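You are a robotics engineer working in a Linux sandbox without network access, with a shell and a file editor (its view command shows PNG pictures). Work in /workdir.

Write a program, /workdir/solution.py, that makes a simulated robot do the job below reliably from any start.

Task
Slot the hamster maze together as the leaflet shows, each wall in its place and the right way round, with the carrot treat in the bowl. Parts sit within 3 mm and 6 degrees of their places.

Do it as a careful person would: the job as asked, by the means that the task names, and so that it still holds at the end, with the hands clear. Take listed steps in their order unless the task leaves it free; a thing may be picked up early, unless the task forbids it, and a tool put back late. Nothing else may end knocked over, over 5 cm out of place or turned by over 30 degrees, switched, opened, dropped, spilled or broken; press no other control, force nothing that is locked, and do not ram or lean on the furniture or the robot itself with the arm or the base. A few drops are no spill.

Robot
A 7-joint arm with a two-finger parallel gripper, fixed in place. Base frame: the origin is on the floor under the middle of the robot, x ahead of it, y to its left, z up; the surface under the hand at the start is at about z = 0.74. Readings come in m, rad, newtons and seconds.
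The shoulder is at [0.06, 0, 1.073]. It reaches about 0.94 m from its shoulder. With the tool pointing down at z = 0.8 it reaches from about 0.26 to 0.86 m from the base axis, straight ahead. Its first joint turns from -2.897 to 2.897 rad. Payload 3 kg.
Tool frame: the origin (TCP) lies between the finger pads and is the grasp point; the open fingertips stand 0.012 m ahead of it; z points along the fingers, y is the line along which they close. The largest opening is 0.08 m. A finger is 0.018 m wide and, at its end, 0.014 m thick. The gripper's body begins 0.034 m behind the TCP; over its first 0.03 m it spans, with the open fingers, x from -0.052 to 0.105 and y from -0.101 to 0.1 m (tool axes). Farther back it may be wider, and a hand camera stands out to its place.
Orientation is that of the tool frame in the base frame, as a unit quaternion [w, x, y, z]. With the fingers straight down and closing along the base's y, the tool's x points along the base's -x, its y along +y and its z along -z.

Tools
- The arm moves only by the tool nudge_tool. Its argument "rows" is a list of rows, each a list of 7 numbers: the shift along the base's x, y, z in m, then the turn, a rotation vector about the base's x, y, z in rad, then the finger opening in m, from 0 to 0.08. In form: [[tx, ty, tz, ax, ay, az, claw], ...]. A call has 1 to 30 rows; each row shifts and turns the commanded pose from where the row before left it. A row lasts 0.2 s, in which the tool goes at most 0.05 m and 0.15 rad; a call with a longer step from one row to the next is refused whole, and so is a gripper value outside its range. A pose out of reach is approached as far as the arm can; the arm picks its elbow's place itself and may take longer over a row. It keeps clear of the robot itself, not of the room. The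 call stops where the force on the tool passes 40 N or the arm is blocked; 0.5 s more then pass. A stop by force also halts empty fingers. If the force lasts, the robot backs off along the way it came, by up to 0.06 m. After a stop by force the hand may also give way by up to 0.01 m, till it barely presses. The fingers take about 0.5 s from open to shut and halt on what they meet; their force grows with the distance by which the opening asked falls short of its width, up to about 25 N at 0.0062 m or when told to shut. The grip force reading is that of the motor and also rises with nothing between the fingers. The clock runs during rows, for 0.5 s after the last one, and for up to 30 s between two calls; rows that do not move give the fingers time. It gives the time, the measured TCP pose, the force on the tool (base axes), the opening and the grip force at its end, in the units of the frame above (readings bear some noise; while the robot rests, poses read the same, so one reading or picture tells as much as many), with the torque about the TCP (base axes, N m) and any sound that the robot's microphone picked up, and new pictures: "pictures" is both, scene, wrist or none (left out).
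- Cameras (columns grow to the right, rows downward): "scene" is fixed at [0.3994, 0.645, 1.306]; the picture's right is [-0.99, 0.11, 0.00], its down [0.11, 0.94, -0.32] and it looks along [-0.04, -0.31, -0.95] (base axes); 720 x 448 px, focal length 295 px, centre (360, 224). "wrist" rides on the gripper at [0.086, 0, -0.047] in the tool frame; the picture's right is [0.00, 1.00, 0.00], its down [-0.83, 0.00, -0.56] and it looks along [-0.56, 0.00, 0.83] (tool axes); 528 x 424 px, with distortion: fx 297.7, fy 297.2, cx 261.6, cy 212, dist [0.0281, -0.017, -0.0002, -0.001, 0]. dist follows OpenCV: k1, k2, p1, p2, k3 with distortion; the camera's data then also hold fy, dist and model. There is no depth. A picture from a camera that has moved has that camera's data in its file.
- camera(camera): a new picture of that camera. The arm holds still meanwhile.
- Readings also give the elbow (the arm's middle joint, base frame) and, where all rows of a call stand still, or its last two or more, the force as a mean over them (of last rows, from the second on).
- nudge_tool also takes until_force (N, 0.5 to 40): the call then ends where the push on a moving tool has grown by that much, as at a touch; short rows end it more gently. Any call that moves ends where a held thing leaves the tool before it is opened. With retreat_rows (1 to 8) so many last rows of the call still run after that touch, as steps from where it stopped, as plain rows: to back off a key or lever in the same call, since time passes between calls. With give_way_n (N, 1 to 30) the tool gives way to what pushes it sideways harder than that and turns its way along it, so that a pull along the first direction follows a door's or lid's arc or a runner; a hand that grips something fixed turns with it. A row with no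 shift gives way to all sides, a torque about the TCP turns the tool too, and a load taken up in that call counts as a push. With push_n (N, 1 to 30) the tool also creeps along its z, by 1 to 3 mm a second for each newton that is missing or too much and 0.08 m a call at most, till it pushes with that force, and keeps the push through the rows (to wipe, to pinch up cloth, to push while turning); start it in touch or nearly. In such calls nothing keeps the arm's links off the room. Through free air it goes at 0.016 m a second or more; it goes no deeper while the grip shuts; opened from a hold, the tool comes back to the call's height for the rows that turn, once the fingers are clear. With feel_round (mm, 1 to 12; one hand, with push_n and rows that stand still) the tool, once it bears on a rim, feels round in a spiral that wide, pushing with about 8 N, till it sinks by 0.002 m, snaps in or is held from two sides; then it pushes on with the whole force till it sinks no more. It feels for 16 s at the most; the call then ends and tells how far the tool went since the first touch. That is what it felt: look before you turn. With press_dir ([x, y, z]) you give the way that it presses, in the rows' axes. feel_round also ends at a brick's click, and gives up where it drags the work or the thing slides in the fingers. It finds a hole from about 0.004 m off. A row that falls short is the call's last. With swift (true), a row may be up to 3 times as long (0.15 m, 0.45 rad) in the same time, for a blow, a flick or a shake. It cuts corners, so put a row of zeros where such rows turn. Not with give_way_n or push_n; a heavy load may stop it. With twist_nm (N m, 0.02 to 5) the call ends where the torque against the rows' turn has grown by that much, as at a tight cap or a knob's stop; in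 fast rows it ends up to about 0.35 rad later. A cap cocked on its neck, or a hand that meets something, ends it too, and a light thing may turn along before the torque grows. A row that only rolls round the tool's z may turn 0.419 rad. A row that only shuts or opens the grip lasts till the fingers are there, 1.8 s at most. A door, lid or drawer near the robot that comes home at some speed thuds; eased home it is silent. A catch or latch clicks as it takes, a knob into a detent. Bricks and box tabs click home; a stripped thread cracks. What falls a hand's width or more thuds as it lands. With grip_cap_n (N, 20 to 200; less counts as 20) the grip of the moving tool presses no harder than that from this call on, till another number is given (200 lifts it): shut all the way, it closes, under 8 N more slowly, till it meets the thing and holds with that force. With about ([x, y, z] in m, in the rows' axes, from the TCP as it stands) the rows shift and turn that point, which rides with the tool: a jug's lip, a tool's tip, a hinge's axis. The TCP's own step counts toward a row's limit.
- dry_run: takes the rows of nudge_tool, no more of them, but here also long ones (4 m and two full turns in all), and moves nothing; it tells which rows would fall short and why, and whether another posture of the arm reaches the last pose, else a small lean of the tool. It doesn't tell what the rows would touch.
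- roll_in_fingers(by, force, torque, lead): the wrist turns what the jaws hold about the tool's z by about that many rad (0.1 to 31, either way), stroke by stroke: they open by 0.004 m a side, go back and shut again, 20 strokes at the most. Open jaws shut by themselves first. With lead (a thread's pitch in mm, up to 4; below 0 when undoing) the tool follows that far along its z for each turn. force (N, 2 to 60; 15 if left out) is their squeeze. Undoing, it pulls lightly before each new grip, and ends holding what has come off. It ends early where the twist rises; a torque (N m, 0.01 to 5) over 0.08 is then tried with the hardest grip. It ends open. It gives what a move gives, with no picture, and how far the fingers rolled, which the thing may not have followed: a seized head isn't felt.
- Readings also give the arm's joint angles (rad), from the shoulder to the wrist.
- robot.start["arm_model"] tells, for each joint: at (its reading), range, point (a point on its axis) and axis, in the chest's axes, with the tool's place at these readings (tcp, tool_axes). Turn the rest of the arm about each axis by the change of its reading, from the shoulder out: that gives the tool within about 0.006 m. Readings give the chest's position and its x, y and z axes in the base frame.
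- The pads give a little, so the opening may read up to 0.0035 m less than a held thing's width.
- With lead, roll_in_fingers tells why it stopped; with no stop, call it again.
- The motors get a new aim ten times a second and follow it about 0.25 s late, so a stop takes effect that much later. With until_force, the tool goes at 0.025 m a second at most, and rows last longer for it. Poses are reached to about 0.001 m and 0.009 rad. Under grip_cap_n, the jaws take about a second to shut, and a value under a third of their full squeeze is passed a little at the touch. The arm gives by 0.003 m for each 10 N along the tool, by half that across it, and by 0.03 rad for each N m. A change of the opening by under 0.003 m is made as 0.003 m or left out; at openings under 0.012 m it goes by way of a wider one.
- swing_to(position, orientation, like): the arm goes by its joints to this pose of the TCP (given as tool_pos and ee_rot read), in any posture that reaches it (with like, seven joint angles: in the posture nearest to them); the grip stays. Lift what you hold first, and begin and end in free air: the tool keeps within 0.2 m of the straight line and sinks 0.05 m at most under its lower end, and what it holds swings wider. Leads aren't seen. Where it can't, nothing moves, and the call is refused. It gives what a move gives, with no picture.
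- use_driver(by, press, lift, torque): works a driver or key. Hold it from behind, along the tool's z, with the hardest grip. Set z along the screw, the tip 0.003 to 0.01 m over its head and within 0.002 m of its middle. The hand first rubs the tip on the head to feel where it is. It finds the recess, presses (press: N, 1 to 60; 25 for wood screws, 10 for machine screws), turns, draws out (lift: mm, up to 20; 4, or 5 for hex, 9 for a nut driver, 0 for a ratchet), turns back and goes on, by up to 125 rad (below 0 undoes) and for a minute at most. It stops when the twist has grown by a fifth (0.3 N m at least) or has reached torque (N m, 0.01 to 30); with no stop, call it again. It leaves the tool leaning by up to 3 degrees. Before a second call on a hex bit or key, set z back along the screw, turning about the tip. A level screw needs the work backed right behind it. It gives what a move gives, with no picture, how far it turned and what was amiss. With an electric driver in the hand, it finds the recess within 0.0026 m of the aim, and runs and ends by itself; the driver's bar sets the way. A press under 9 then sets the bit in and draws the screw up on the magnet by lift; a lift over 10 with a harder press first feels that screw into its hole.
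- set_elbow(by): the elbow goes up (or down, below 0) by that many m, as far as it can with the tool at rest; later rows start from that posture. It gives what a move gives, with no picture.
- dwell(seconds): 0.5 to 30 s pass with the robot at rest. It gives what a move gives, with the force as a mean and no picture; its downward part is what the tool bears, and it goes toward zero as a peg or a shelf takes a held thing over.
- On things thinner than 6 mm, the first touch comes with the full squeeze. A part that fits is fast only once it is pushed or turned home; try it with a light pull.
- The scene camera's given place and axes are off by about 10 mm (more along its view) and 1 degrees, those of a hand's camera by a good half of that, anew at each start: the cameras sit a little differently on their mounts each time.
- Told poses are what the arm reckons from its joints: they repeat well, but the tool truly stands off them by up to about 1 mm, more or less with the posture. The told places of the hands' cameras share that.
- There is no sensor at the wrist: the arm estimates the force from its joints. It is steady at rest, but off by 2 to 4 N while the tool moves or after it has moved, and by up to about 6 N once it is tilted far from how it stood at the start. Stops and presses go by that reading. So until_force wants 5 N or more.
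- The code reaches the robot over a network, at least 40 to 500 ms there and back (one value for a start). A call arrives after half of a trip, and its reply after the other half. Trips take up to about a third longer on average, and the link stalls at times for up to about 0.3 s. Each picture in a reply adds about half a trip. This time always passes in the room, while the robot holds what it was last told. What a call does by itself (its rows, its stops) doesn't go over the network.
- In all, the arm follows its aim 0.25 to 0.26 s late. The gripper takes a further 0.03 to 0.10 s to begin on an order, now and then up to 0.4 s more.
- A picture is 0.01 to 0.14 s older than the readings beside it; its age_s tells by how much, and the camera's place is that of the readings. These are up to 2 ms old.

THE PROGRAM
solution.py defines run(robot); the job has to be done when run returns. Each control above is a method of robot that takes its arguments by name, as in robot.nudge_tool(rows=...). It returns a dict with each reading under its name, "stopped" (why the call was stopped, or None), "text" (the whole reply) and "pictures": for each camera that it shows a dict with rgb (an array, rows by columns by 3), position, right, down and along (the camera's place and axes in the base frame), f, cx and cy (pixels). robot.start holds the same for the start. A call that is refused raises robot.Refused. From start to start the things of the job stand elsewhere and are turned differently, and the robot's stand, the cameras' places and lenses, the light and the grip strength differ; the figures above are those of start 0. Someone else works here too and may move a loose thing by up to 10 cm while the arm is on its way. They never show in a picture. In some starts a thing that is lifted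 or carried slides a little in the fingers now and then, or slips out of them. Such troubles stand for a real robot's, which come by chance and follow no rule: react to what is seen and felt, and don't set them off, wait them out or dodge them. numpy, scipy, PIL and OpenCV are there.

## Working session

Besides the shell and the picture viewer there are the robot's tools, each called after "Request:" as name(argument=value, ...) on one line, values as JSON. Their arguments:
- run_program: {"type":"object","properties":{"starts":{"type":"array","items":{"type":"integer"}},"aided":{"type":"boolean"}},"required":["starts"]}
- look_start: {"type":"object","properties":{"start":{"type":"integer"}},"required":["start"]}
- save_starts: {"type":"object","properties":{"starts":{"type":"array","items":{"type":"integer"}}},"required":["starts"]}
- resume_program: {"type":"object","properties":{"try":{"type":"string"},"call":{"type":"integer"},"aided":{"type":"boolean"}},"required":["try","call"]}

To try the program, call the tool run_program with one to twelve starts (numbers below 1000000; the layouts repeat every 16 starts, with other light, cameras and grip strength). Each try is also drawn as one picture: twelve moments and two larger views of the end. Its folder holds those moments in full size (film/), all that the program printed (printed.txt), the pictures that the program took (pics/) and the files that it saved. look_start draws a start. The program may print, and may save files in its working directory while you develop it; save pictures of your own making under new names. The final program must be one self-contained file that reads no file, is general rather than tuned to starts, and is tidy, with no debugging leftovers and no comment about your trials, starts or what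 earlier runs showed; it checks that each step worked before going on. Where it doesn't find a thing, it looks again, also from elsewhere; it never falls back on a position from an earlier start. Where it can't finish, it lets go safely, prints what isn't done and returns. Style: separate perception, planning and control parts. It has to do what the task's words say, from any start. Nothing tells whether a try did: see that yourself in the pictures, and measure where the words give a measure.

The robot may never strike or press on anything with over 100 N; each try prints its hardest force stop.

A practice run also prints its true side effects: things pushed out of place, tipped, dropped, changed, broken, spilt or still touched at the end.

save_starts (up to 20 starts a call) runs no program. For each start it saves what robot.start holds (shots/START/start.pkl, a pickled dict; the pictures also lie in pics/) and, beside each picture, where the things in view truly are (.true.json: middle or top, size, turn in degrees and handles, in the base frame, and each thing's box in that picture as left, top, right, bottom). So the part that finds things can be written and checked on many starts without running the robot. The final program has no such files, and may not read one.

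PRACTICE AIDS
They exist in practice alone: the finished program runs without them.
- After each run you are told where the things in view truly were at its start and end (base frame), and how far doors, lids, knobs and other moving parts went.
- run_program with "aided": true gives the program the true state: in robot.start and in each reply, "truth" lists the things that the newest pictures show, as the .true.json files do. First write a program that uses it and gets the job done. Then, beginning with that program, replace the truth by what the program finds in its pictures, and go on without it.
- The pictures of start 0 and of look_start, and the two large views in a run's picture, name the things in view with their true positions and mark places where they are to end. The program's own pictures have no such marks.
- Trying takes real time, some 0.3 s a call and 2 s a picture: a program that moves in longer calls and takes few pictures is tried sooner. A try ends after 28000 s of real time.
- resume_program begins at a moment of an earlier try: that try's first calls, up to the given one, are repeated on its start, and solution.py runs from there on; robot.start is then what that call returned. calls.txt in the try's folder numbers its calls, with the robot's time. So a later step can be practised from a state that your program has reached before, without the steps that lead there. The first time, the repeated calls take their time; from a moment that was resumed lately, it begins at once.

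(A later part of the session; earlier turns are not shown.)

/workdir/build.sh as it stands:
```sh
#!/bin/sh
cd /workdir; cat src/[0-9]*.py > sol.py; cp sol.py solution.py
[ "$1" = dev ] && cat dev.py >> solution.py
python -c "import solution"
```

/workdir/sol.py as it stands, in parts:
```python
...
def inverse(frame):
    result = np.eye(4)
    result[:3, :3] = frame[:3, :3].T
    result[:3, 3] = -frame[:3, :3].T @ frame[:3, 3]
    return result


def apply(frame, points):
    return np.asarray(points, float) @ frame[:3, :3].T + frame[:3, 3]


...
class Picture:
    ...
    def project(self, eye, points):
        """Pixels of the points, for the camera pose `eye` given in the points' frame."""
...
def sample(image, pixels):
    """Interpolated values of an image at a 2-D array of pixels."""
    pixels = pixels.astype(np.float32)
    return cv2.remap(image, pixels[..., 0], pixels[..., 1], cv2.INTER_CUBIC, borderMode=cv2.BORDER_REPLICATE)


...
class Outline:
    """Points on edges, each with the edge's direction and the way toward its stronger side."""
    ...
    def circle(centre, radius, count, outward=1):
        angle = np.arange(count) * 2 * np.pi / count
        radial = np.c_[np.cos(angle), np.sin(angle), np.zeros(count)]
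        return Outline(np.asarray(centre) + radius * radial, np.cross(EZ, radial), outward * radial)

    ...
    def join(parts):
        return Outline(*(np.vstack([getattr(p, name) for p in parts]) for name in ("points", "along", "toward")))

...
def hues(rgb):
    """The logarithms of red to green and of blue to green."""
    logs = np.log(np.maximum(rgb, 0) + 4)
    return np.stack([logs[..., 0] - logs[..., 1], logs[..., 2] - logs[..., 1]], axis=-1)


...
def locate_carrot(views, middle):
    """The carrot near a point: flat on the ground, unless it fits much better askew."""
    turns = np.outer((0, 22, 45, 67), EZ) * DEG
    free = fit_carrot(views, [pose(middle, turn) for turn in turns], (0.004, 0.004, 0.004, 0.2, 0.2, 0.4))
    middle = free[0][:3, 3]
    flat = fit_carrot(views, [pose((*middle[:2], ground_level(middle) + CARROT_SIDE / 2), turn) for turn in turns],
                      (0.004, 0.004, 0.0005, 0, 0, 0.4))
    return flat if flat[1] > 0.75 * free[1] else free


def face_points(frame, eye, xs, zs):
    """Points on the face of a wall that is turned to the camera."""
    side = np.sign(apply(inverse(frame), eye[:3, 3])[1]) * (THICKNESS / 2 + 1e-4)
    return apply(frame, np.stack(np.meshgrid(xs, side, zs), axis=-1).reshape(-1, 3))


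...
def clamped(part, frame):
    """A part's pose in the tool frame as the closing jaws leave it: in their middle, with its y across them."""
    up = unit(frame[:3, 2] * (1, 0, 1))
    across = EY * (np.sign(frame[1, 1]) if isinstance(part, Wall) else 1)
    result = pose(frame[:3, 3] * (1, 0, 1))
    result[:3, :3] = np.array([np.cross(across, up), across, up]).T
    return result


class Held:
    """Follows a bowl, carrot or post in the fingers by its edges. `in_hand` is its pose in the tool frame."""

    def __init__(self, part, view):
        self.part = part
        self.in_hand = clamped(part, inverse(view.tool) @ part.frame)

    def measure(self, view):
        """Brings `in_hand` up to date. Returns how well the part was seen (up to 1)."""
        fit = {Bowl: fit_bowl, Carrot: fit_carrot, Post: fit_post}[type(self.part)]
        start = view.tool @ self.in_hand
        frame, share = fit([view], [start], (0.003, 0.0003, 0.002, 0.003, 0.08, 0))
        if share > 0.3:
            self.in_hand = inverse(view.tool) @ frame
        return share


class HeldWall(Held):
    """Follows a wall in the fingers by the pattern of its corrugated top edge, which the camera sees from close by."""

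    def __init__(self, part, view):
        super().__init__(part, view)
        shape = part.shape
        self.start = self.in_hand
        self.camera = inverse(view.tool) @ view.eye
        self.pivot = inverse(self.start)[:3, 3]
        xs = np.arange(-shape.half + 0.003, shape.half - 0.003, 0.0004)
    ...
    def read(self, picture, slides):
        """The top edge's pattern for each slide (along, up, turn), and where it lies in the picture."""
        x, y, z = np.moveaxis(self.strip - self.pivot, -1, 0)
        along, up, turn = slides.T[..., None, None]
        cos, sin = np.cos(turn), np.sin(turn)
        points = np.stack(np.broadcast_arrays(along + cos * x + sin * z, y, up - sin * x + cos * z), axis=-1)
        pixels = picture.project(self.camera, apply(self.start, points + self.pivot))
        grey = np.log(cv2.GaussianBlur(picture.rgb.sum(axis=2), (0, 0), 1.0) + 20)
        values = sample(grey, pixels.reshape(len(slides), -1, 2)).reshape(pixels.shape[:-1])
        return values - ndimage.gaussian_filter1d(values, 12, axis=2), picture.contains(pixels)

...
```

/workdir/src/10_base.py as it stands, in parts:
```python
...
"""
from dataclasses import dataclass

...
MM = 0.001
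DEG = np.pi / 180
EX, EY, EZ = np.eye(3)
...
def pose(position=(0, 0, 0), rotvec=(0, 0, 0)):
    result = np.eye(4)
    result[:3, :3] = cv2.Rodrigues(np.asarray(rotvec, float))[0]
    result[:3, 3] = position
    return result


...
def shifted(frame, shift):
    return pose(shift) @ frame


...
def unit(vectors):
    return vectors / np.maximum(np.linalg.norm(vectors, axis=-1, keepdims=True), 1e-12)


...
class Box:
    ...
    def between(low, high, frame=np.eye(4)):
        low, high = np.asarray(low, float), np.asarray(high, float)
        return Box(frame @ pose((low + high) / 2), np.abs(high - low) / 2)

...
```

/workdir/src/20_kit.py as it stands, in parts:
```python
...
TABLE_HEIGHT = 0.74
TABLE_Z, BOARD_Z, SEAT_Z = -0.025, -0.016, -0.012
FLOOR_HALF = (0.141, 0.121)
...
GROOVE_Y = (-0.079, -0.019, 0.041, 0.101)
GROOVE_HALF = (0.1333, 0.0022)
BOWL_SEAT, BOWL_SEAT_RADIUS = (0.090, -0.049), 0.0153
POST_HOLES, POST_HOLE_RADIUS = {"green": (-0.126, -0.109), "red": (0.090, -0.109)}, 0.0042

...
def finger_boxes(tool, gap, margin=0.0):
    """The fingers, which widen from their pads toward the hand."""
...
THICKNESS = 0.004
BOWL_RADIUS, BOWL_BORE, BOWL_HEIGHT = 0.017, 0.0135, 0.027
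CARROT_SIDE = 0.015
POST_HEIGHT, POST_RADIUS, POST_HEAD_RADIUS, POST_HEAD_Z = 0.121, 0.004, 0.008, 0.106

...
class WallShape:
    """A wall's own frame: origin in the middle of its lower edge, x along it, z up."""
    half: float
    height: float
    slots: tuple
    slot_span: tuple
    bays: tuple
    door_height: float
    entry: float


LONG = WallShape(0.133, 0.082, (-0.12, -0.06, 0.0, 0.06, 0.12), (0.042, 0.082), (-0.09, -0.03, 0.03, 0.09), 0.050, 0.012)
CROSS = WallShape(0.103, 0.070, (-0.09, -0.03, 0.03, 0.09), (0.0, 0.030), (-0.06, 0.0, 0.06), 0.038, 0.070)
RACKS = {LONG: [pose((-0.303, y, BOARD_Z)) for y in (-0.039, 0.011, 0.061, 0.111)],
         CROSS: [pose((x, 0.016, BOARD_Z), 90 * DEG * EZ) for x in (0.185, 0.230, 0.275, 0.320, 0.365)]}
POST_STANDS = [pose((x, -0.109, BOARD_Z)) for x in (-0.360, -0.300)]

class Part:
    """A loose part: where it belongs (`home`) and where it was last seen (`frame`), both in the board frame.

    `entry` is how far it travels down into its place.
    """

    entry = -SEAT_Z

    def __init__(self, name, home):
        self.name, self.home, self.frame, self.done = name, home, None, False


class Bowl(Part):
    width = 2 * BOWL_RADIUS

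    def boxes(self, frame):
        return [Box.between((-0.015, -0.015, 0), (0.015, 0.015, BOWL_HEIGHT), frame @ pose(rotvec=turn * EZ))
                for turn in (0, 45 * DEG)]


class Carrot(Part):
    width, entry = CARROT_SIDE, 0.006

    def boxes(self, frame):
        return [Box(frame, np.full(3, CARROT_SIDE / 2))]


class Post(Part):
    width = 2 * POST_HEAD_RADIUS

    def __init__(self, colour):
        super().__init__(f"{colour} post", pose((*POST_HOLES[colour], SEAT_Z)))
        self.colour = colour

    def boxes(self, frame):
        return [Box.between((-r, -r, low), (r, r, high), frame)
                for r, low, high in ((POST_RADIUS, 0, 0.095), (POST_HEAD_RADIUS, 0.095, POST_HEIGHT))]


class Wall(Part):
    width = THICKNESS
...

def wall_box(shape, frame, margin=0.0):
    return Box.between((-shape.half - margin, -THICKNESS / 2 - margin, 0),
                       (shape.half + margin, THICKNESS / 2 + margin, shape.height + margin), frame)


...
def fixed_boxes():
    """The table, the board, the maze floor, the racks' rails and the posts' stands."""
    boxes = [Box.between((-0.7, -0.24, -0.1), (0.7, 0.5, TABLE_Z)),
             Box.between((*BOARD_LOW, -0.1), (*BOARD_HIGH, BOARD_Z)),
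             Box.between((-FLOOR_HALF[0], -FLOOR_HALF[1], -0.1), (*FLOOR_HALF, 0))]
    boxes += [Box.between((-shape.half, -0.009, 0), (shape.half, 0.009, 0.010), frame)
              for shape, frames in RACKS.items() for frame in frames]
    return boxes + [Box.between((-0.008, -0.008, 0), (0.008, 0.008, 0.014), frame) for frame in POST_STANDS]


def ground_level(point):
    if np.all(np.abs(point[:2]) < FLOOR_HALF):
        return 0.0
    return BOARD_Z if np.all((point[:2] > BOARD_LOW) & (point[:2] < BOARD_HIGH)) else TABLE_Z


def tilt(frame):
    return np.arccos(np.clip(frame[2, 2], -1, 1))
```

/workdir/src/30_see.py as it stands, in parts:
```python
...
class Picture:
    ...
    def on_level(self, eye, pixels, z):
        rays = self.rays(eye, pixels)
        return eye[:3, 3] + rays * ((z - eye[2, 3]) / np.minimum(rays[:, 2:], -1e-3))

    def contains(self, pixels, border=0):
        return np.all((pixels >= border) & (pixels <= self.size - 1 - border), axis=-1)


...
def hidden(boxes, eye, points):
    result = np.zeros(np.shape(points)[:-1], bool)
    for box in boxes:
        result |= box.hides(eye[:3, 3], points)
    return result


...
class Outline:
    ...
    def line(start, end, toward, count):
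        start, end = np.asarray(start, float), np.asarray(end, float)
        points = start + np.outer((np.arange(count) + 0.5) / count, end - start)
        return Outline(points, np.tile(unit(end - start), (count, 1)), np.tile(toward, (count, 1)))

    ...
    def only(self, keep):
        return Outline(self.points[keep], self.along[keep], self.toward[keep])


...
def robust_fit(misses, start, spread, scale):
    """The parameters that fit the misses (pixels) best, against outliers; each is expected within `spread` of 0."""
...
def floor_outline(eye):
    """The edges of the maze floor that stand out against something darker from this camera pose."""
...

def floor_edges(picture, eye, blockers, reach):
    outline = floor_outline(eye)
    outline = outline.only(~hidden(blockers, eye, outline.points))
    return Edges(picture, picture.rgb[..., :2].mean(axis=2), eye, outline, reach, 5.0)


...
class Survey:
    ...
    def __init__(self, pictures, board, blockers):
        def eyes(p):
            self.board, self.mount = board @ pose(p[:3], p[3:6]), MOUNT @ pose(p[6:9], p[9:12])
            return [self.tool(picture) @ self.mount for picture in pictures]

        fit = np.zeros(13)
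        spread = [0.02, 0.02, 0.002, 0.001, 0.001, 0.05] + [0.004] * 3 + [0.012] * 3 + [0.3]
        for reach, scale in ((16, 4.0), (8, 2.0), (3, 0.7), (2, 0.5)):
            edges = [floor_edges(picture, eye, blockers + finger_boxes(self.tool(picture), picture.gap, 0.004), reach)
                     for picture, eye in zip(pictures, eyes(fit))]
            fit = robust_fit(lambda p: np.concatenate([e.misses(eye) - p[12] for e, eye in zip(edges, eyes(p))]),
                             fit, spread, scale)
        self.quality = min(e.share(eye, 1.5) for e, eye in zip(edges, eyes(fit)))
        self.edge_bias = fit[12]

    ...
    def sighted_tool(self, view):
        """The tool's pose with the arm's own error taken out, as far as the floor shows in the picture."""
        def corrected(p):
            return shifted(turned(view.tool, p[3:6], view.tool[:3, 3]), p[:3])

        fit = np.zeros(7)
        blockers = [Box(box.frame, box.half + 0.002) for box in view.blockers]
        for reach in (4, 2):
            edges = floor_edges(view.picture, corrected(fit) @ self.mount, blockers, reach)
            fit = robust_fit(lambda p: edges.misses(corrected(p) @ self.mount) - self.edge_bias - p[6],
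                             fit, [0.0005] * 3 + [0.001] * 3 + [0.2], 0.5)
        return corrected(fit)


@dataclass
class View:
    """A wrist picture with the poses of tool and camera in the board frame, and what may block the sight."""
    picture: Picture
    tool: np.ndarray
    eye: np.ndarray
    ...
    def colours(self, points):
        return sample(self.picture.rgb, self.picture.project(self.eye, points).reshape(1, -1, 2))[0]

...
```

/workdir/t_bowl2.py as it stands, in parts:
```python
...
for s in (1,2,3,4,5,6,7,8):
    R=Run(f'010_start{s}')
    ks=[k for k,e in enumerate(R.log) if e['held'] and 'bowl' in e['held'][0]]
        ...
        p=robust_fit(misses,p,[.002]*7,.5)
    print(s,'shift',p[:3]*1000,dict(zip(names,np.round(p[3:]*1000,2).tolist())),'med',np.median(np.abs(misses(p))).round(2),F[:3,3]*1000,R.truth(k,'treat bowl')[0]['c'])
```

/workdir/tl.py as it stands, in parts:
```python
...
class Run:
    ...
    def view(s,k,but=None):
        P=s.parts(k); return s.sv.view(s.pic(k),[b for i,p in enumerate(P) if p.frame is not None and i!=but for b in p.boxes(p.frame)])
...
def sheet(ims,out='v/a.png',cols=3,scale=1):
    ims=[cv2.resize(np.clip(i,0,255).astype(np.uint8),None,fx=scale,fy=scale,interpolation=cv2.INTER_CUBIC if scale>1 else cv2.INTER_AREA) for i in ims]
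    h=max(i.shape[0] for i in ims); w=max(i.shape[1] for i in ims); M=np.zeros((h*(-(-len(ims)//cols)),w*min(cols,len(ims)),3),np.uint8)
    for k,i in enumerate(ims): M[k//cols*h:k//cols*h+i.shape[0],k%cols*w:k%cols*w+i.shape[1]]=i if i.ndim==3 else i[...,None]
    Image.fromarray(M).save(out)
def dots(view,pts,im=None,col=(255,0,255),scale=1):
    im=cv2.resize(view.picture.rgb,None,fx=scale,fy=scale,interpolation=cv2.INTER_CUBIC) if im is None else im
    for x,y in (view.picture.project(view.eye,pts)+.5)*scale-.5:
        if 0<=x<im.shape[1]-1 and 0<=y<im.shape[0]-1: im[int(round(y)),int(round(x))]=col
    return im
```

```bash
cd /workdir && python - <<'E'
from tl import *
import cv2; print(cv2.__version__, hasattr(cv2,'createLineSegmentDetector'))
for s in range(1,9):
    R=Run(f'010_start{s}')
    st=json.load(open(glob.glob(f'shots/{s}/pics/*scene.true.json')[0]))
    things=st if isinstance(st,list) else st.get('things',st)
    first={}
    for t in things: first.setdefault(t['name'],[]).append(np.array(t.get('centre',t.get('top',[0,0,0]))))
    held=set(); out={}
    for k,e in enumerate(R.log):
        if e['held']: held.add(e['held'][0].replace(' post',' marker post').replace('bowl','treat bowl').replace('carrot','carrot treat'))
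        for t in e['truth'] or []:
            if t['name'] in held or 'centre' not in t: continue
            if t['name'] not in first: first[t['name']]=[np.array(t['centre'])]
            d=min(np.linalg.norm(np.array(t['centre'])-c) for c in first[t['name']])
            if d>.003: out.setdefault(t['name'],(k,round(d,3)))
    print(s,out)
    if s in (1,3): print({k:np.round(apply(inverse(R.sv.board),v[0]),2).tolist() for k,v in first.items() if 'wall' not in k})
E
for s in 1 2 3 4 5 6 7 8; do awk '/== blue long/,/== red post/' runs/010_start$s/printed.txt | grep measure | awk -v s=$s '{gsub(/[][]/," "); if ($5>1||$5<-1||$7>1||$7<-1) print s, $0}' | head -4; done; cat runs/010_start2/printed.txt | sed -n 8,22p | cut -c1-200
```

```text
4.12.0 True
1 {}
{'green marker post': [-0.36, -0.11, 0.04], 'red marker post': [-0.3, -0.11, 0.04], 'treat bowl': [-0.23, -0.2, -0.01], 'carrot treat': [0.19, -0.17, -0.01], 'maze floor': [-0.0, 0.0, -0.01], 'hamster maze work board': [-0.02, -0.01, -0.01], 'leaflet': [-0.05, 0.33, 0.11], 'blue t-shirt': [0.46, 0.32, 0.01], 'laundry basket': [0.47, 0.32, 0.01]}
2 {}
3 {}
{'green marker post': [-0.36, -0.11, 0.04], 'red marker post': [-0.3, -0.11, 0.04], 'treat bowl': [-0.21, -0.19, -0.01], 'carrot treat': [0.24, -0.2, -0.02], 'maze floor': [0.0, -0.0, -0.01], 'hamster maze work board': [-0.02, -0.01, -0.01], 'leaflet': [-0.02, 0.29, 0.11], 'blue t-shirt': [0.46, 0.32, 0.01], 'laundry basket': [0.47, 0.32, 0.02]}
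4 {}
5 {}
6 {}
7 {}
8 {}
1   pic31 measure 0.94 slid  -1.4  0.  -0.7    0. -1.  0. 
1   pic32 measure 0.95 slid  -2.8  0.  -1.6    0.  -2.1  0.  
1   pic33 measure 0.94 slid  -2.7  0.  -1.6    0.  -2.1  0.  
1   pic34 measure 0.95 slid  -2.7  0.  -1.6    0.  -2.1  0.  
2   pic56 measure 0.97 slid  -1.7  0.  -0.     0.  -1.4  0.  
2   pic57 measure 0.97 slid  -2.1  0.  -0.     0.  -1.7  0.  
2   pic58 measure 0.97 slid  -1.9  0.  -0.     0.  -1.6  0.  
2   pic59 measure 0.97 slid  -1.9  0.  -0.     0.  -1.6  0.  
3 TROUBLE brown cross wall the arm was stopped on its way (stopped in row 5: the held thing left the tool; the commanded pose is now the measured one)
4 TROUBLE brown cross wall the arm was stopped on its way (stopped in row 5: the held thing left the tool; the commanded pose is now the measured one)
4 TROUBLE pink cross wall the arm was stopped on its way (stopped in row 4: the held thing left the tool; the commanded pose is now the measured one)
5 TROUBLE brown long wall the arm was stopped on its way (stopped in row 6: the held thing left the tool; the commanded pose is now the measured one)
6   pic61 measure 0.99 slid   1.1  0.  -0.    0.  0.8 0.  
rack [('white', [185.0, 16.4], 90), ('red', [320.0, 16.3], 90), ('brown', [230.0, 16.2], 90), ('brown', [365.0, 16.5], 90), ('pink', [275.0, 16.3], 90), ('red', [-360.0, -109.0], 0), ('green', [-300.0
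   #13 nudge t29 at[-304.4   -3.9  186. ] off[-1.4  0.3 -1.2] [ 0.1  0.  -0.3] F[ 2.2 -0.6  1.8] gap 79.9 q3 0.59 
rack [('blue', [-302.8, -39.0], 0), ('brown', [-302.7, 61.0], 0), ('green', [-302.7, 11.0], 0), ('yellow', [-302.7, 111.0], 0), ('red', [-360.0, -109.0], 0), ('green', [-300.0, -109.0], 0)]
   #15 nudge t33 at[-331.2 -134.5  195.4] off[-1.2  0.6 -0.9] [-0.3  0.  -0.2] F[1.4 0.2 0.4] gap 79.9 q3 0.65 
== bowl (call 16)
   #17 nudge t35 at[-221.5 -159.9  207.5] off[-1.5  0.5 -0.9] [-0.   0.3  0.1] F[ 1.9 -0.6  1.3] gap 79.9 q3 0.41 
   #19 nudge t40 at[-179.1 -266.3  154.4] off[-41.6 104.3  53.5] [ -4.2  -3.1 -34.5] F[ 0.6 -0.1  0.6] gap 79.9 q3 -1.13  out of reach, approached as far as the arm can: row 7 (row 7: the arm would me
 take c[-155.5 -195.3  -11.4] tilt 0 hold [-1.5  1.5 28.4] lean -15 TRUE c[-155.1 -194.6  -11.9] yaw -50 tilt 0 z[-25.   2.]
   #21 nudge t48 at[-199.1  -89.6   92. ] off[-42.1 104.3  53.5] [  1.   -7.2 -33.9] F[ 1.5 -0.6  2.6] gap 50.0 q3 -1.80 
   #23 nudge t50 at[-199.1  -89.4   72.1] off[-42.1 104.5  68.6] [  0.8  -7.1 -33.9] F[3.3 0.2 2.7] gap 50.0 q3 -1.86 row 4: TOUCHs was asked; the commanded p
TROUBLE bowl the fingers met something at the bowl
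   #24 nudge t51 at[-199.1  -89.3   72.4] off[0.  0.1 0.3] [ 0.4 -0.1 -0.2] F[3.6 1.  2.1] gap 59.8 q3 -1.86 
   #25 nudge t52 at[-199.4  -89.6  169.8] off[-0.4 -0.2 -0.2] [ 0.4 -0.3 -0. ] F[ 2.1 -0.9  1.2] gap 59.8 q3 -1.54 
   #26 nudge t55 at[-199.3 -139.2  218.8] off[ 0.1 -0.4 -0.4] [ 0.4 -0.3 -0.4] F[1.1 0.1 1.4] gap 79.9 q3 -1.12 
   #28 nudge t59 at[-150.5  -89.6  218.8] off[-0.3  0.1 -0.4] [ 0.2  0.3 -0.5] F[ 1.6 -0.2  0.5] gap 79.9 q3 -1.29 
```

```bash
cd /workdir && cat > t_rail.py <<'E'
from tl import *
def rect(view,z,x0,x1,y0,y1,cell=.0004):
    X,Y=np.meshgrid(np.arange(x0,x1,cell),np.arange(y1,y0,-cell)); P=np.stack([X,Y,X*0+z],-1)
    return sample(view.picture.rgb,view.picture.project(view.eye,P)),X,Y
R=Run('010_start4'); v=R.view(100); im,X,Y=rect(v,-.002,.29,.35,-.11,.14)
g=im[...,0]; print('cross x',[(round(X[0,i]*1000,1),int(d)) for i,d in enumerate(np.gradient(g[200:400].mean(0))) if abs(d)>12])
c=int((.325-.29)/.0004); print('cross y',[(round(Y[i,0]*1000,1),int(d)) for i,d in enumerate(np.gradient(g[:,c-2:c+3].mean(1))) if abs(d)>12])
R=Run('010_start5'); v=R.view(72); im2,X,Y=rect(v,-.002,-.45,-.16,-.06,-.02)
g=im2[...,0]; print('long y',[(round(Y[i,0]*1000,1),int(d)) for i,d in enumerate(np.gradient(g[:,200:500].mean(1))) if abs(d)>12])
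r=int((.034-.02)/.0004); print('long x',[(round(X[0,i]*1000,1),int(d)) for i,d in enumerate(np.gradient(g[r-2:r+3].mean(0))) if abs(d)>12])
R=Run('010_start8'); v=R.view(100); ims=[]
for z in (-.002,):
    o=Outline.join([Outline.circle((x,-.109,z),.010,40) for x in(-.3,-.36)]+[Outline.circle((x,-.109,-.016),.010,40) for x in(-.3,-.36)])
    ims.append(dots(v,o.points,scale=4)[500:1000,900:1350])
sheet(ims+[im[::2,::2],im2[::2,::2]],cols=3)
E
python t_rail.py
```

```text
cross x [(np.float64(311.2), 14), (np.float64(311.6), 32), (np.float64(312.0), 37), (np.float64(312.4), 25), (np.float64(317.2), -24), (np.float64(317.6), -41), (np.float64(318.0), -43), (np.float64(318.4), -27), (np.float64(321.6), 19), (np.float64(322.0), 40), (np.float64(322.4), 46), (np.float64(322.8), 28), (np.float64(327.6), -22), (np.float64(328.0), -40), (np.float64(328.4), -42), (np.float64(328.8), -26)]
cross y [(np.float64(140.0), -24), (np.float64(139.6), -19), (np.float64(116.4), 23), (np.float64(116.0), 34), (np.float64(115.6), 28), (np.float64(115.2), 12), (np.float64(-83.2), -16), (np.float64(-83.6), -28), (np.float64(-84.0), -32), (np.float64(-84.4), -22)]
long y [(np.float64(-30.0), 12), (np.float64(-30.4), 29), (np.float64(-30.8), 39), (np.float64(-31.2), 33), (np.float64(-31.6), 14), (np.float64(-36.0), -12), (np.float64(-36.4), -33), (np.float64(-36.8), -46), (np.float64(-37.2), -36), (np.float64(-37.6), -22), (np.float64(-38.0), -14), (np.float64(-40.4), 25), (np.float64(-40.8), 43), (np.float64(-41.2), 48), (np.float64(-41.6), 36), (np.float64(-42.0), 12), (np.float64(-46.8), -24), (np.float64(-47.2), -36), (np.float64(-47.6), -36), (np.float64(-48.0), -26), (np.float64(-48.4), -14)]
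long x [(np.float64(-430.0), -14), (np.float64(-429.6), -22), (np.float64(-429.2), -21), (np.float64(-428.0), 22), (np.float64(-427.6), 27), (np.float64(-427.2), 20), (np.float64(-178.4), -26), (np.float64(-178.0), -39), (np.float64(-177.6), -32), (np.float64(-177.2), -18)]
```

View /workdir/v/a.png

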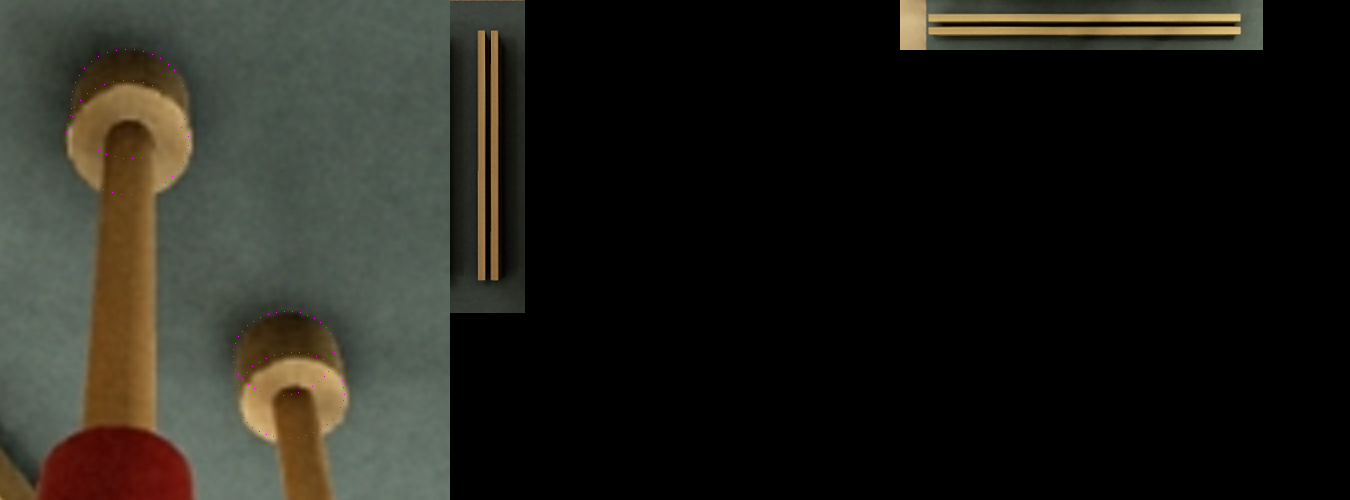

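```bash
cd /workdir && tail -5 runs/010_start8/printed.txt | cut -c1-300; mkdir -p old && cp -r src old/src_v1 && python - <<'E'
import re
def sub(path, old, new, count=1):
    s=open(path).read(); assert old in s, (path, old[:60]); open(path,'w').write(s.replace(old,new,count))
K='src/20_kit.py'
sub(K,"TABLE_Z, BOARD_Z, SEAT_Z = -0.025, -0.016, -0.012","TABLE_Z, BOARD_Z, SEAT_Z, RAIL_Z = -0.025, -0.016, -0.012, -0.002")
sub(K,"GROOVE_HALF = (0.1333, 0.0022)\n","GROOVE_HALF = (0.1333, 0.0022)\nRAIL_SIDES = (0.0022, 0.0082)\n")
sub(K,"BOWL_RADIUS, BOWL_BORE, BOWL_HEIGHT = 0.017, 0.0135, 0.027","BOWL_RADIUS, BOWL_BORE, BOWL_FOOT, BOWL_HEIGHT = 0.017, 0.0138, 0.015, 0.027")
sub(K,"POST_HEIGHT, POST_RADIUS, POST_HEAD_RADIUS, POST_HEAD_Z = 0.121, 0.004, 0.008, 0.106","POST_HEIGHT, POST_RADIUS, POST_HEAD_RADIUS, POST_HEAD_SPAN = 0.121, 0.004, 0.008, (0.100, 0.112)\nPOST_HEAD_Z = np.mean(POST_HEAD_SPAN)")
sub(K,"    door_height: float\n    entry: float\n","    door_height: float\n    rail_half: float\n")
sub(K,"0.050, 0.012)","0.050, 0.125)"); sub(K,"0.038, 0.070)","0.038, 0.100)")
s=open(K).read()
a=s.index("class Part:"); b=s.index("def wall_box")
s=s[:a]+'''class Part:
    """A loose part. All its poses are in the board frame.

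    `home` is where it belongs and `entry` how far it travels down into that place. `frame` is where it was last
    seen, or None while it is lost, and `rest` the place in a rack or stand that it came from. `middle` is a point
    in its own frame.
    """

    entry = -SEAT_Z

    def __init__(self, name, home):
        self.name, self.home = name, home
        self.frame = self.rest = None


class Bowl(Part):
    width, middle = 2 * BOWL_RADIUS, EZ * BOWL_HEIGHT / 2

    def boxes(self, frame):
        return [Box.between((-BOWL_FOOT, -BOWL_FOOT, 0), (BOWL_FOOT, BOWL_FOOT, BOWL_HEIGHT),
                            frame @ pose(rotvec=turn * EZ)) for turn in (0, 45 * DEG)]


class Carrot(Part):
    width, middle, entry = CARROT_SIDE, np.zeros(3), 0.006

    def boxes(self, frame):
        return [Box(frame, np.full(3, CARROT_SIDE / 2))]


class Post(Part):
    width, middle = 2 * POST_HEAD_RADIUS, EZ * POST_HEIGHT / 2

    def __init__(self, colour):
        super().__init__(f"{colour} post", pose((*POST_HOLES[colour], SEAT_Z)))
        self.colour = colour

    def boxes(self, frame):
        neck = POST_HEAD_SPAN[0]
        return [Box.between((-r, -r, low), (r, r, high), frame)
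                for r, low, high in ((POST_RADIUS, 0, neck), (POST_HEAD_RADIUS, neck, POST_HEIGHT))]


class Wall(Part):
    width = THICKNESS

    def __init__(self, colour, shape, line, doors=()):
        """`line` counts the grooves from the posts' side, or the long walls' slots from the left."""
        home = (pose((0, GROOVE_Y[line], SEAT_Z)) if shape is LONG else
                pose((LONG.slots[line], np.mean(GROOVE_Y), 0), 90 * DEG * EZ))
        super().__init__(f"{colour} {'long' if shape is LONG else 'cross'} wall", home)
        self.colour, self.shape, self.middle = colour, shape, EZ * shape.height / 2
        self.entry = -SEAT_Z if shape is LONG else SEAT_Z + LONG.height
        self.doors = np.array([bay in doors for bay in range(len(shape.bays))])
        self.symmetric = np.array_equal(self.doors, self.doors[::-1])

    def boxes(self, frame):
        return [wall_box(self.shape, frame)]


'''+s[b:]
s=s.replace('''    boxes += [Box.between((-shape.half, -0.009, 0), (shape.half, 0.009, 0.010), frame)
              for shape, frames in RACKS.items() for frame in frames]
    return boxes + [Box.between((-0.008, -0.008, 0), (0.008, 0.008, 0.014), frame) for frame in POST_STANDS]
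''','''    boxes += [Box.between((-shape.rail_half, -RAIL_SIDES[1], 0), (shape.rail_half, RAIL_SIDES[1], RAIL_Z - BOARD_Z), frame)
              for shape, frames in RACKS.items() for frame in frames]
    return boxes + [Box.between((-0.010, -0.010, 0), (0.010, 0.010, RAIL_Z - BOARD_Z), frame) for frame in POST_STANDS]
''')
open(K,'w').write(s)

S='src/30_see.py'
sub(S,'''def floor_edges(picture, eye, blockers, reach):
    outline = floor_outline(eye)
    outline''','''def rail_outline():
    """The edges of the rails' top faces."""
    parts = []
    for shape, frames in RACKS.items():
        for frame in frames:
            half, z, (along, across) = shape.rail_half, RAIL_Z - BOARD_Z, frame[:3, :2].T
            for side in (-1, 1):
                for y, inward in zip(side * np.array(RAIL_SIDES), (side, -side)):
                    parts.append(Outline.line(*apply(frame, [(-half, y, z), (half, y, z)]), inward * across, 8))
                for end in (-1, 1):
                    parts.append(Outline.line(*apply(frame, [(end * half, side * y, z) for y in RAIL_SIDES]), -end * along, 1))
    return Outline.join(parts)


def wood_edges(picture, eye, outline, blockers, reach):
    outline''')
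sub(S,"edges = [floor_edges(picture, eye, blockers + finger_boxes(self.tool(picture), picture.gap, 0.004), reach)","edges = [wood_edges(picture, eye, floor_outline(eye),\n                                blockers + finger_boxes(self.tool(picture), picture.gap, 0.004), reach)")
sub(S,"as far as the floor shows in the picture","as far as floor and rails show in the picture")
sub(S,'''        for reach in (4, 2):
            edges = floor_edges(view.picture, corrected(fit) @ self.mount, blockers, reach)''','''        outline = Outline.join([floor_outline(view.eye), rail_outline()])
        for reach in (4, 2):
            edges = wood_edges(view.picture, corrected(fit) @ self.mount, outline, blockers, reach)''')
sub(S,'''        return corrected(fit)


@dataclass''','''        return corrected(fit)

    def sighted(self, view):
        tool = self.sighted_tool(view)
        return View(view.picture, tool, tool @ self.mount, view.blockers)


@dataclass''')
E
cat > src/40_parts.py <<'E'
def hues(rgb):
    """The logarithms of red to green and of blue to green."""
    logs = np.log(np.maximum(rgb, 0) + 4)
    return np.stack([logs[..., 0] - logs[..., 1], logs[..., 2] - logs[..., 1]], axis=-1)


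def colour_mask(part, rgb):
    """The pixels that have the colour of a bowl, a carrot or a post's head."""
    red, blue = np.moveaxis(hues(cv2.GaussianBlur(rgb, (0, 0), 1.1)), -1, 0)
    if isinstance(part, Bowl):
        return ndimage.binary_fill_holes((blue - red > 0.33) & (blue > 0.06))
    if isinstance(part, Carrot):
        return (red > 0.6) & (blue < -0.65)
    return (red > 0.9) & (blue > -0.7) if part.colour == "red" else (red < -0.35) & (blue < -0.25)


def spots(part, view):
    """Middles of the coloured patches that may be a bowl, a carrot or a post's head, the likeliest first."""
    height, area = (BOWL_HEIGHT, 0.001) if isinstance(part, Bowl) else (part.width, 0.0003)
    mask = colour_mask(part, view.picture.rgb)
    rows, columns = np.nonzero(mask)
    if not len(rows):
        return []
    ground = view.picture.on_level(view.eye, np.c_[columns, rows], BOARD_Z + height / 2)
    mask[rows, columns] = ~hidden([Box(box.frame, box.half + 0.003) for box in view.blockers], view.eye, ground)
    labels, count = ndimage.label(ndimage.binary_opening(mask, iterations=2))
    found = []
    for label in range(1, count + 1):
        hull = cv2.convexHull(np.argwhere(labels == label)[:, ::-1].astype(np.int32))
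        pixels = np.argwhere(cv2.fillConvexPoly(np.zeros(mask.shape, np.uint8), hull, 1))[:, ::-1]
        point = view.picture.on_level(view.eye, pixels.mean(axis=0), BOARD_Z + height / 2)[0]
        point = view.picture.on_level(view.eye, pixels.mean(axis=0), ground_level(point) + height / 2)[0]
        depth = apply(inverse(view.eye), point)[2]
        misfit = abs(np.log(len(pixels) * depth ** 2 / view.picture.focal.prod() / area))
        if misfit < 1.3 and abs(point[0]) < 0.6 and -0.26 < point[1] < 0.25:
            found.append((misfit, point))
    return [point for _, point in sorted(found, key=lambda item: item[0])]


@dataclass
class Cue:
    """Edges to look for in an image of a view. `outline` gives them for a camera place in the part's frame."""
    view: View
    image: np.ndarray
    outline: Callable
    contrast: float


def fit_pose(cues, starts, spread, pivot, reaches=(5, 3, 2)):
    """Fits a part's pose to its edges. From each start it may shift and turn about the pivot by about `spread`.

    Returns the best pose and the share of its edges that were found.
    """
    def frame_of(p):
        return start @ pose(p[:3] + pivot, p[3:6]) @ pose(np.negative(pivot))

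    def misses(p):
        back = inverse(frame_of(p))
        return np.concatenate([e.misses(back @ cue.view.eye) for e, cue in zip(edges, cues)])

    results = []
    for start in starts:
        fit = np.zeros(6)
        for reach in reaches:
            frame = frame_of(fit)
            edges = [cue.view.edges(cue.image, frame, cue.outline(apply(inverse(frame), cue.view.eye[:3, 3])),
                                    reach, cue.contrast) for cue in cues]
            fit = robust_fit(misses, fit, np.maximum(spread, 1e-7), max(0.25 * reach, 0.5))
        good = np.sum(np.exp(-0.5 * (misses(fit) / 0.7) ** 2))
        results.append((frame_of(fit), good / max(sum(e.sought for e in edges), 20)))
    return max(results, key=lambda result: result[1])


def round_sides(eye, low, high, count):
    """The two lines that bound a round piece, from a (radius, z) to a higher one, as seen from a point."""
    (r0, z0), (r1, z1) = low, high
    facing = unit(eye * (1, 1, 0))
    cos = np.clip((r0 + (r1 - r0) * (eye[2] - z0) / (z1 - z0)) / np.linalg.norm(eye[:2]), -0.9, 0.9)
    outs = [cos * facing + way * np.sqrt(1 - cos ** 2) * np.cross(EZ, facing) for way in (-1, 1)]
    return Outline.join([Outline.line(r0 * out + z0 * EZ, r1 * out + z1 * EZ, -out, count) for out in outs])


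def round_end(eye, radius, z, inward, count):
    """The arc that bounds the end of a round piece as seen from a point; the piece lies `inward` along z of it."""
    ring = Outline.circle((0, 0, z), radius, 3 * count, -1)
    return ring.only(ring.toward @ unit(eye * (1, 1, 0)) * np.sign((eye[2] - z) * inward) < -0.5)


def bowl_cues(view):
    def rim(eye):
        if eye[2] < BOWL_HEIGHT:
            return round_end(eye, BOWL_RADIUS, BOWL_HEIGHT, -1, 14)
        top = (0, 0, BOWL_HEIGHT)
        return Outline.join([Outline.circle(top, BOWL_BORE, 40), Outline.circle(top, BOWL_RADIUS, 40, -1)])

    def body(eye):
        return Outline.join([round_end(eye, BOWL_FOOT, 0.0008, 1, 16),
                             round_sides(eye, (BOWL_FOOT, 0.002), (BOWL_FOOT, 0.010), 6),
                             round_sides(eye, (BOWL_RADIUS, 0.018), (BOWL_RADIUS, 0.026), 4)])

    return [Cue(view, view.picture.rgb @ np.float32([-0.4, 0, 1]), rim, 2.0), Cue(view, view.picture.rgb, body, 4.0)]


def carrot_cues(view):
    def outline(eye):
        half, parts = CARROT_SIDE / 2, []
        for along, a, b in ((EX, EY, EZ), (EY, EZ, EX), (EZ, EX, EY)):
            for one, other in ((a, b), (a, -b), (-a, b), (-a, -b)):
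                if (eye @ one > half) != (eye @ other > half):
                    middle = (one + other) * half
                    parts.append(Outline.line(middle - 0.8 * half * along, middle + 0.8 * half * along, -one - other, 7))
        return Outline.join(parts)

    red, green, _ = cv2.split(view.picture.rgb)
    return [Cue(view, np.clip((red - green) / (red + green + 15), 0.05, 0.4), outline, 0.025)]


def post_cues(view):
    def body(eye):
        neck, shoulder = POST_HEAD_SPAN
        return Outline.join([round_sides(eye, (POST_RADIUS, 0.016), (POST_RADIUS, 0.085), 14),
                             round_end(eye, POST_HEAD_RADIUS, neck, 1, 10),
                             round_sides(eye, (POST_HEAD_RADIUS, neck + 0.001), (POST_HEAD_RADIUS, shoulder - 0.001), 3),
                             round_sides(eye, (0.0060, shoulder + 0.003), (0.0027, POST_HEIGHT - 0.001), 5),
                             round_end(eye, 0.002, POST_HEIGHT, -1, 6)])

    def tip(eye):
        return Outline.join([round_end(eye, POST_RADIUS, 0.0013, 1, 12),
                             round_sides(eye, (POST_RADIUS, 0.003), (POST_RADIUS, 0.016), 5)])

    return [Cue(view, view.picture.rgb, body, 4.0), Cue(view, view.picture.rgb @ np.float32([1, 0, -1.5]), tip, 2.0)]


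def wall_profile(shape):
    """The straight edges of a wall without its doorways, in the wall's middle plane."""
    half, height, (low, high) = shape.half, shape.height, shape.slot_span
    joints = np.r_[-half, shape.slots, half]
    parts = [Outline.line((side * half, 0, 0.003), (side * half, 0, height - 0.003), -side * EX, 10) for side in (-1, 1)]
    parts += [Outline.line((slot + side * 0.0023, 0, low + 0.005), (slot + side * 0.0023, 0, high - 0.005), side * EX, 4)
              for slot in shape.slots for side in (-1, 1)]
    for left, right in zip(joints[:-1], joints[1:]):
        count = round((right - left) / 0.012)
        parts.append(Outline.line((left + 0.004, 0, height), (right - 0.004, 0, height), -EZ, count))
    return Outline.join(parts)


def wall_cues(view, shape, profile=None):
    profile = profile or wall_profile(shape)

    def outline(eye):
        cut_hidden = np.sign(np.sum((eye - profile.points) * profile.toward, axis=1))
        return Outline(profile.points + np.outer(cut_hidden * np.sign(eye[1]) * THICKNESS / 2, EY),
                       profile.along, profile.toward)

    return [Cue(view, view.picture.rgb, outline, 5.0)]


def cues_of(part, views):
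    if isinstance(part, Wall):
        return [cue for view in views for cue in wall_cues(view, part.shape)]
    return [cue for view in views for cue in {Bowl: bowl_cues, Carrot: carrot_cues, Post: post_cues}[type(part)](view)]


def locate_bowl(bowl, views, middle):
    """The bowl near a point. It may stand askew, as over the board's edge, or lie on its side."""
    def best(leans, shifts):
        starts = [pose(middle + shift, lean) @ pose(-bowl.middle) for lean in leans for shift in shifts]
        return fit_pose(cues, starts, (0.005, 0.005, 0.004, 0.2, 0.2, 0), bowl.middle)

    cues, ways = cues_of(bowl, views), np.array([0 * EX, EX, -EX, EY, -EY])
    frame, share = best(25 * DEG * ways, 0.004 * ways)
    if share < 0.55:
        round_about = [90 * DEG * pose(rotvec=turn * DEG * EZ)[:3, 0] for turn in range(0, 360, 20)]
        frame, share = max((frame, share), best(round_about + [np.pi * EX], 0.004 * ways), key=lambda result: result[1])
    level = ground_level(frame[:3, 3])
    if tilt(frame) < 8 * DEG and abs(frame[2, 3] - level) < 0.004:
        rim = apply(frame, (0, 0, BOWL_HEIGHT))
        return fit_pose(cues, [pose((*rim[:2], level))], (0.003, 0.003, 0.0002, 0, 0, 0), bowl.middle, (3, 2))
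    return frame, share


def locate_carrot(carrot, views, middle):
    """The carrot near a point: flat on the ground, unless it fits much better askew."""
    cues, turns = cues_of(carrot, views), np.outer((0, 22, 45, 67), EZ) * DEG
    free = fit_pose(cues, [pose(middle, turn) for turn in turns], (0.004, 0.004, 0.004, 0.2, 0.2, 0.4), carrot.middle)
    middle = np.r_[free[0][:2, 3], ground_level(free[0][:3, 3]) + CARROT_SIDE / 2]
    flat = fit_pose(cues, [pose(middle, turn) for turn in turns], (0.004, 0.004, 0.0005, 0, 0, 0.4), carrot.middle)
    return flat if flat[1] > 0.75 * free[1] else free


def locate_post(post, views, head):
    """A post that lies with its head near a point."""
    cues, pivot = cues_of(post, views), POST_HEAD_Z * EZ
    starts = [pose(head, turn * DEG * EZ) @ pose(rotvec=88 * DEG * EY) @ pose(-pivot) for turn in range(0, 360, 8)]
    return fit_pose(cues, starts, (0.004, 0.004, 0.004, 0.1, 0.1, 0), pivot, (8, 4, 2))


def confirm(part, views, frame):
    """A part at or a little above a pose where it was left."""
    rises = (0, 0.006, 0.012) if frame[2, 3] > BOARD_Z + 0.002 else (0,)
    starts = [shifted(frame, rise * EZ) for rise in rises]
    if isinstance(part, Wall):
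        starts += [starts[len(starts) // 2] @ pose(rotvec=pitch * DEG * EY) for pitch in (-2.5, 2.5)]
        return fit_pose(cues_of(part, views), starts, (0.004, 0.001, 0.004, 0.03, 0.03, 0.005), np.zeros(3))
    return fit_pose(cues_of(part, views), starts, (0.002, 0.002, 0.004, 0.03, 0.03, 0), np.zeros(3))


def carrot_in_bowl(carrot, view):
    """Whether enough orange shows in the mouth of the seated bowl."""
    mouth = np.vstack([Outline.circle((*BOWL_SEAT, SEAT_Z + BOWL_HEIGHT), radius, count).points
                       for radius, count in ((0.003, 6), (0.007, 14), (0.011, 22))])
    shown = sample(colour_mask(carrot, view.picture.rgb).astype(np.float32), view.picture.project(view.eye, mouth)[None])
    return shown.mean() > 0.1


def face_points(frame, eye, xs, zs):
    """Points on the face of a wall that is turned to the camera."""
    side = np.sign(apply(inverse(frame), eye[:3, 3])[1]) * (THICKNESS / 2 + 1e-4)
    return apply(frame, np.stack(np.meshgrid(xs, side, zs), axis=-1).reshape(-1, 3))


def wall_colour(view, shape, frame):
    xs = np.add.outer(shape.bays, (-0.015, -0.005, 0.005, 0.015)).ravel()
    points = face_points(frame, view.eye, xs, shape.height - np.array([0.008, 0.013]))
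    return hues(np.median(view.colours(points), axis=0))


def right_way_round(wall, view, frame):
    """The wall's pose, or that pose turned end for end, whichever puts its doorways where they show."""
    shape, marks = wall.shape, []
    for bay in shape.bays:
        z = shape.door_height - np.array([0.005, 0.008, 0.011])
        door, card = (np.log(np.maximum(view.colours(face_points(frame, view.eye, bay + np.array(xs), z)), 0) + 4)
                      for xs in ((-0.006, 0.0, 0.006), (-0.024, 0.024)))
        change = np.median(door, axis=0) - np.median(card, axis=0)
        marks.append(np.linalg.norm(change - 0.7 * change.mean()))
    turned_round = np.dot(marks, wall.doors[::-1]) > np.dot(marks, wall.doors) + 0.15
    return frame @ pose(rotvec=np.pi * EZ) if turned_round else frame


def place_in_slot(views, shape, slot):
    """Finds how far along its slot a racked wall stands, by its ends and slits."""
    profile = wall_profile(shape)
    profile = profile.only((profile.along[:, 2] > 0.5) & (profile.points[:, 2] > RAIL_Z - BOARD_Z))
    starts = [slot @ pose(shift * MM * EX) for shift in range(-36, 37, 6)]
    found, share = fit_pose([cue for view in views for cue in wall_cues(view, shape, profile)], starts,
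                            (0.005, 0.0003, 0, 0.01, 0, 0), np.zeros(3), (4, 2))
    return slot @ pose((inverse(slot) @ found)[0, 3] * EX), share


def clamped(part, frame):
    """A part's pose in the tool frame as the closing jaws leave it: in their middle, with its y across them."""
    up = unit(frame[:3, 2] * (1, 0, 1))
    across = EY * (np.sign(frame[1, 1]) if isinstance(part, Wall) else 1)
    result = pose(frame[:3, 3] * (1, 0, 1))
    result[:3, :3] = np.array([np.cross(across, up), across, up]).T
    return result


class Held:
    """Follows a bowl, carrot or post in the fingers by its edges. `in_hand` is its pose in the tool frame."""

    def __init__(self, part, view):
        self.part = part
        self.in_hand = self.gripped = clamped(part, inverse(view.tool) @ part.frame)
        self.pivot = inverse(self.gripped)[:3, 3]

    def slid(self, along, up, turn):
        return self.gripped @ pose(self.pivot + (along, 0, up), turn * EY) @ pose(-self.pivot)

    def measure(self, view):
        """Brings `in_hand` up to date. Returns how well the part was seen (up to 1)."""
        def fit(starts):
            return fit_pose(cues, [view.tool @ start for start in starts], spread, self.pivot)

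        cues, spread = cues_of(self.part, [view]), (0.0007, 0.0003, 0.0007, 0.01, 0.01, 0)
        frame, share = fit([self.gripped])
        if share < 0.6:
            spread = (0.002, 0.0003, 0.002, 0.01, 0.05, 0)
            other = fit([self.in_hand] + [self.slid(along * MM, up * MM, turn * DEG) for along in (-3, 0, 3)
                                          for up in (-6, -3, 0, 3) for turn in (-8, 0, 8)])
            if other[1] > share + 0.15:
                frame, share = other
        if share > 0.3:
            self.in_hand = inverse(view.tool) @ frame
        return share


class HeldWall(Held):
    """Follows a wall in the fingers by the pattern of its corrugated top edge, which the camera sees from close by."""

    def __init__(self, part, view):
        super().__init__(part, view)
        shape = part.shape
        self.camera = inverse(view.tool) @ view.eye
        xs = np.arange(-shape.half + 0.003, shape.half - 0.003, 0.0004)
        self.strip = np.stack(np.meshgrid(xs, np.array([-1.1, 0, 1.1]) * MM, shape.height), axis=-1)[:, :, 0]
        pixels = view.picture.project(self.camera, apply(self.gripped, self.strip))
        keep = view.picture.contains(pixels[1], 6) & (np.abs(xs - self.pivot[0]) > 0.014)
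        if shape is LONG:
            keep &= np.min(np.abs(xs[:, None] - shape.slots), axis=1) > 0.006
        self.strip = self.strip[:, keep]
        self.pattern = self.read(view.picture, np.zeros((1, 3)))[0][0]

    def read(self, picture, slides):
        """The top edge's pattern for each slide (along, up, turn), and where it lies in the picture."""
        x, y, z = np.moveaxis(self.strip - self.pivot, -1, 0)
        along, up, turn = slides.T[..., None, None]
        cos, sin = np.cos(turn), np.sin(turn)
        points = np.stack(np.broadcast_arrays(along + cos * x + sin * z, y, up - sin * x + cos * z), axis=-1)
        pixels = picture.project(self.camera, apply(self.gripped, points + self.pivot))
        grey = np.log(cv2.GaussianBlur(picture.rgb.sum(axis=2), (0, 0), 1.0) + 20)
        values = sample(grey, pixels.reshape(len(slides), -1, 2)).reshape(pixels.shape[:-1])
        return values - ndimage.gaussian_filter1d(values, 12, axis=2), picture.contains(pixels)

    def likeness(self, picture, slides):
        values, inside = self.read(picture, slides)
        a, b = values * inside, self.pattern * inside
        match = np.sum(a * b, axis=(1, 2)) / np.sqrt(np.sum(a * a, axis=(1, 2)) * np.sum(b * b, axis=(1, 2)) + 1e-9)
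        return match * np.minimum(inside.mean(axis=(1, 2)) + 0.25, 1)

    def sharpen(self, picture, slide):
        steps = np.stack(np.meshgrid(*[np.arange(-2, 3)] * 3), axis=-1).reshape(-1, 3) * (0.4 * MM, 0.4 * MM, 0.4 * DEG)
        for scale in (1, 1, 0.5, 0.5, 0.25, 0.25):
            likeness = self.likeness(picture, slide + scale * steps)
            slide = slide + scale * steps[np.argmax(likeness)]
        return slide, likeness.max()

    def measure(self, view):
        picture = view.picture
        slide, likeness = self.sharpen(picture, np.zeros(3))
        if likeness < 0.85:
            slides = np.stack(np.meshgrid(np.arange(-14, 14.1) * MM, np.arange(-12, 8.1, 1.5) * MM,
                                          np.arange(-15, 15.1) * DEG), axis=-1).reshape(-1, 3)
            coarse = np.concatenate([self.likeness(picture, part) for part in np.array_split(slides, 8)])
            slide, likeness = max([(slide, likeness)] + [self.sharpen(picture, slides[k]) for k in np.argsort(-coarse)[:8]],
                                  key=lambda result: result[1])
        if likeness > 0.6:
            self.in_hand = self.slid(*slide)
        return likeness
E
sed -i 's/^from dataclasses import dataclass$/from dataclasses import dataclass\nfrom typing import Callable/' src/10_base.py; ./build.sh; grep -n "pic4[0-9] measure" runs/010_start1/printed.txt
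```

```text
  sight c[-124.6 -108.5   47.3] r[-0.8 -1.  -0.4] TRUE c[-126.3 -107.8   60.4] yaw -15 tilt 4 z[ -1. 122.]
   #339 nudge t533 at[-124.5 -109.2  106.9] off[0. 0. 0.] [0. 0. 0.] F[ 0.4 -0.5  0.7] gap 24.0 q3 0.10 
   #340 nudge t535 at[-124.3 -109.8  136.7] off[ 0.3 -0.5 -0.2] [-0.  0. -0.] F[ 0.8  0.6 -0.8] gap 24.0 q3 0.11 
   #341 nudge t538 at[  0.3 -30.3 224. ] off[ 0.3  0.  -0.4] [ 0.1 -0.  -0.1] F[-1.3 -0.3  0.1] gap 24.0 q3 -0.06 
calls 341 pics 137 real 755
105:  pic40 measure 0.96 slid [-5.9  0.  -3.4] [ 0.  -4.5  0. ]
108:  pic41 measure 0.97 slid [-6.   0.  -3.5] [ 0.  -4.6  0. ]
111:  pic42 measure 0.97 slid [-6.   0.  -3.5] [ 0.  -4.6  0. ]
115:  pic43 measure 0.86 slid [-0.3  0.   1.4] [ 0.  -0.9  0. ]
118:  pic44 measure 0.97 slid [-5.7  0.  -3.2] [ 0.  -4.3  0. ]
121:  pic45 measure 0.96 slid [-5.7  0.  -3.2] [ 0.  -4.3  0. ]
125:  pic46 measure 0.97 slid [-6.   0.  -3.5] [ 0.  -4.5  0. ]
134:  pic49 measure 1.00 slid [0. 0. 0.] [0. 0. 0.]
```

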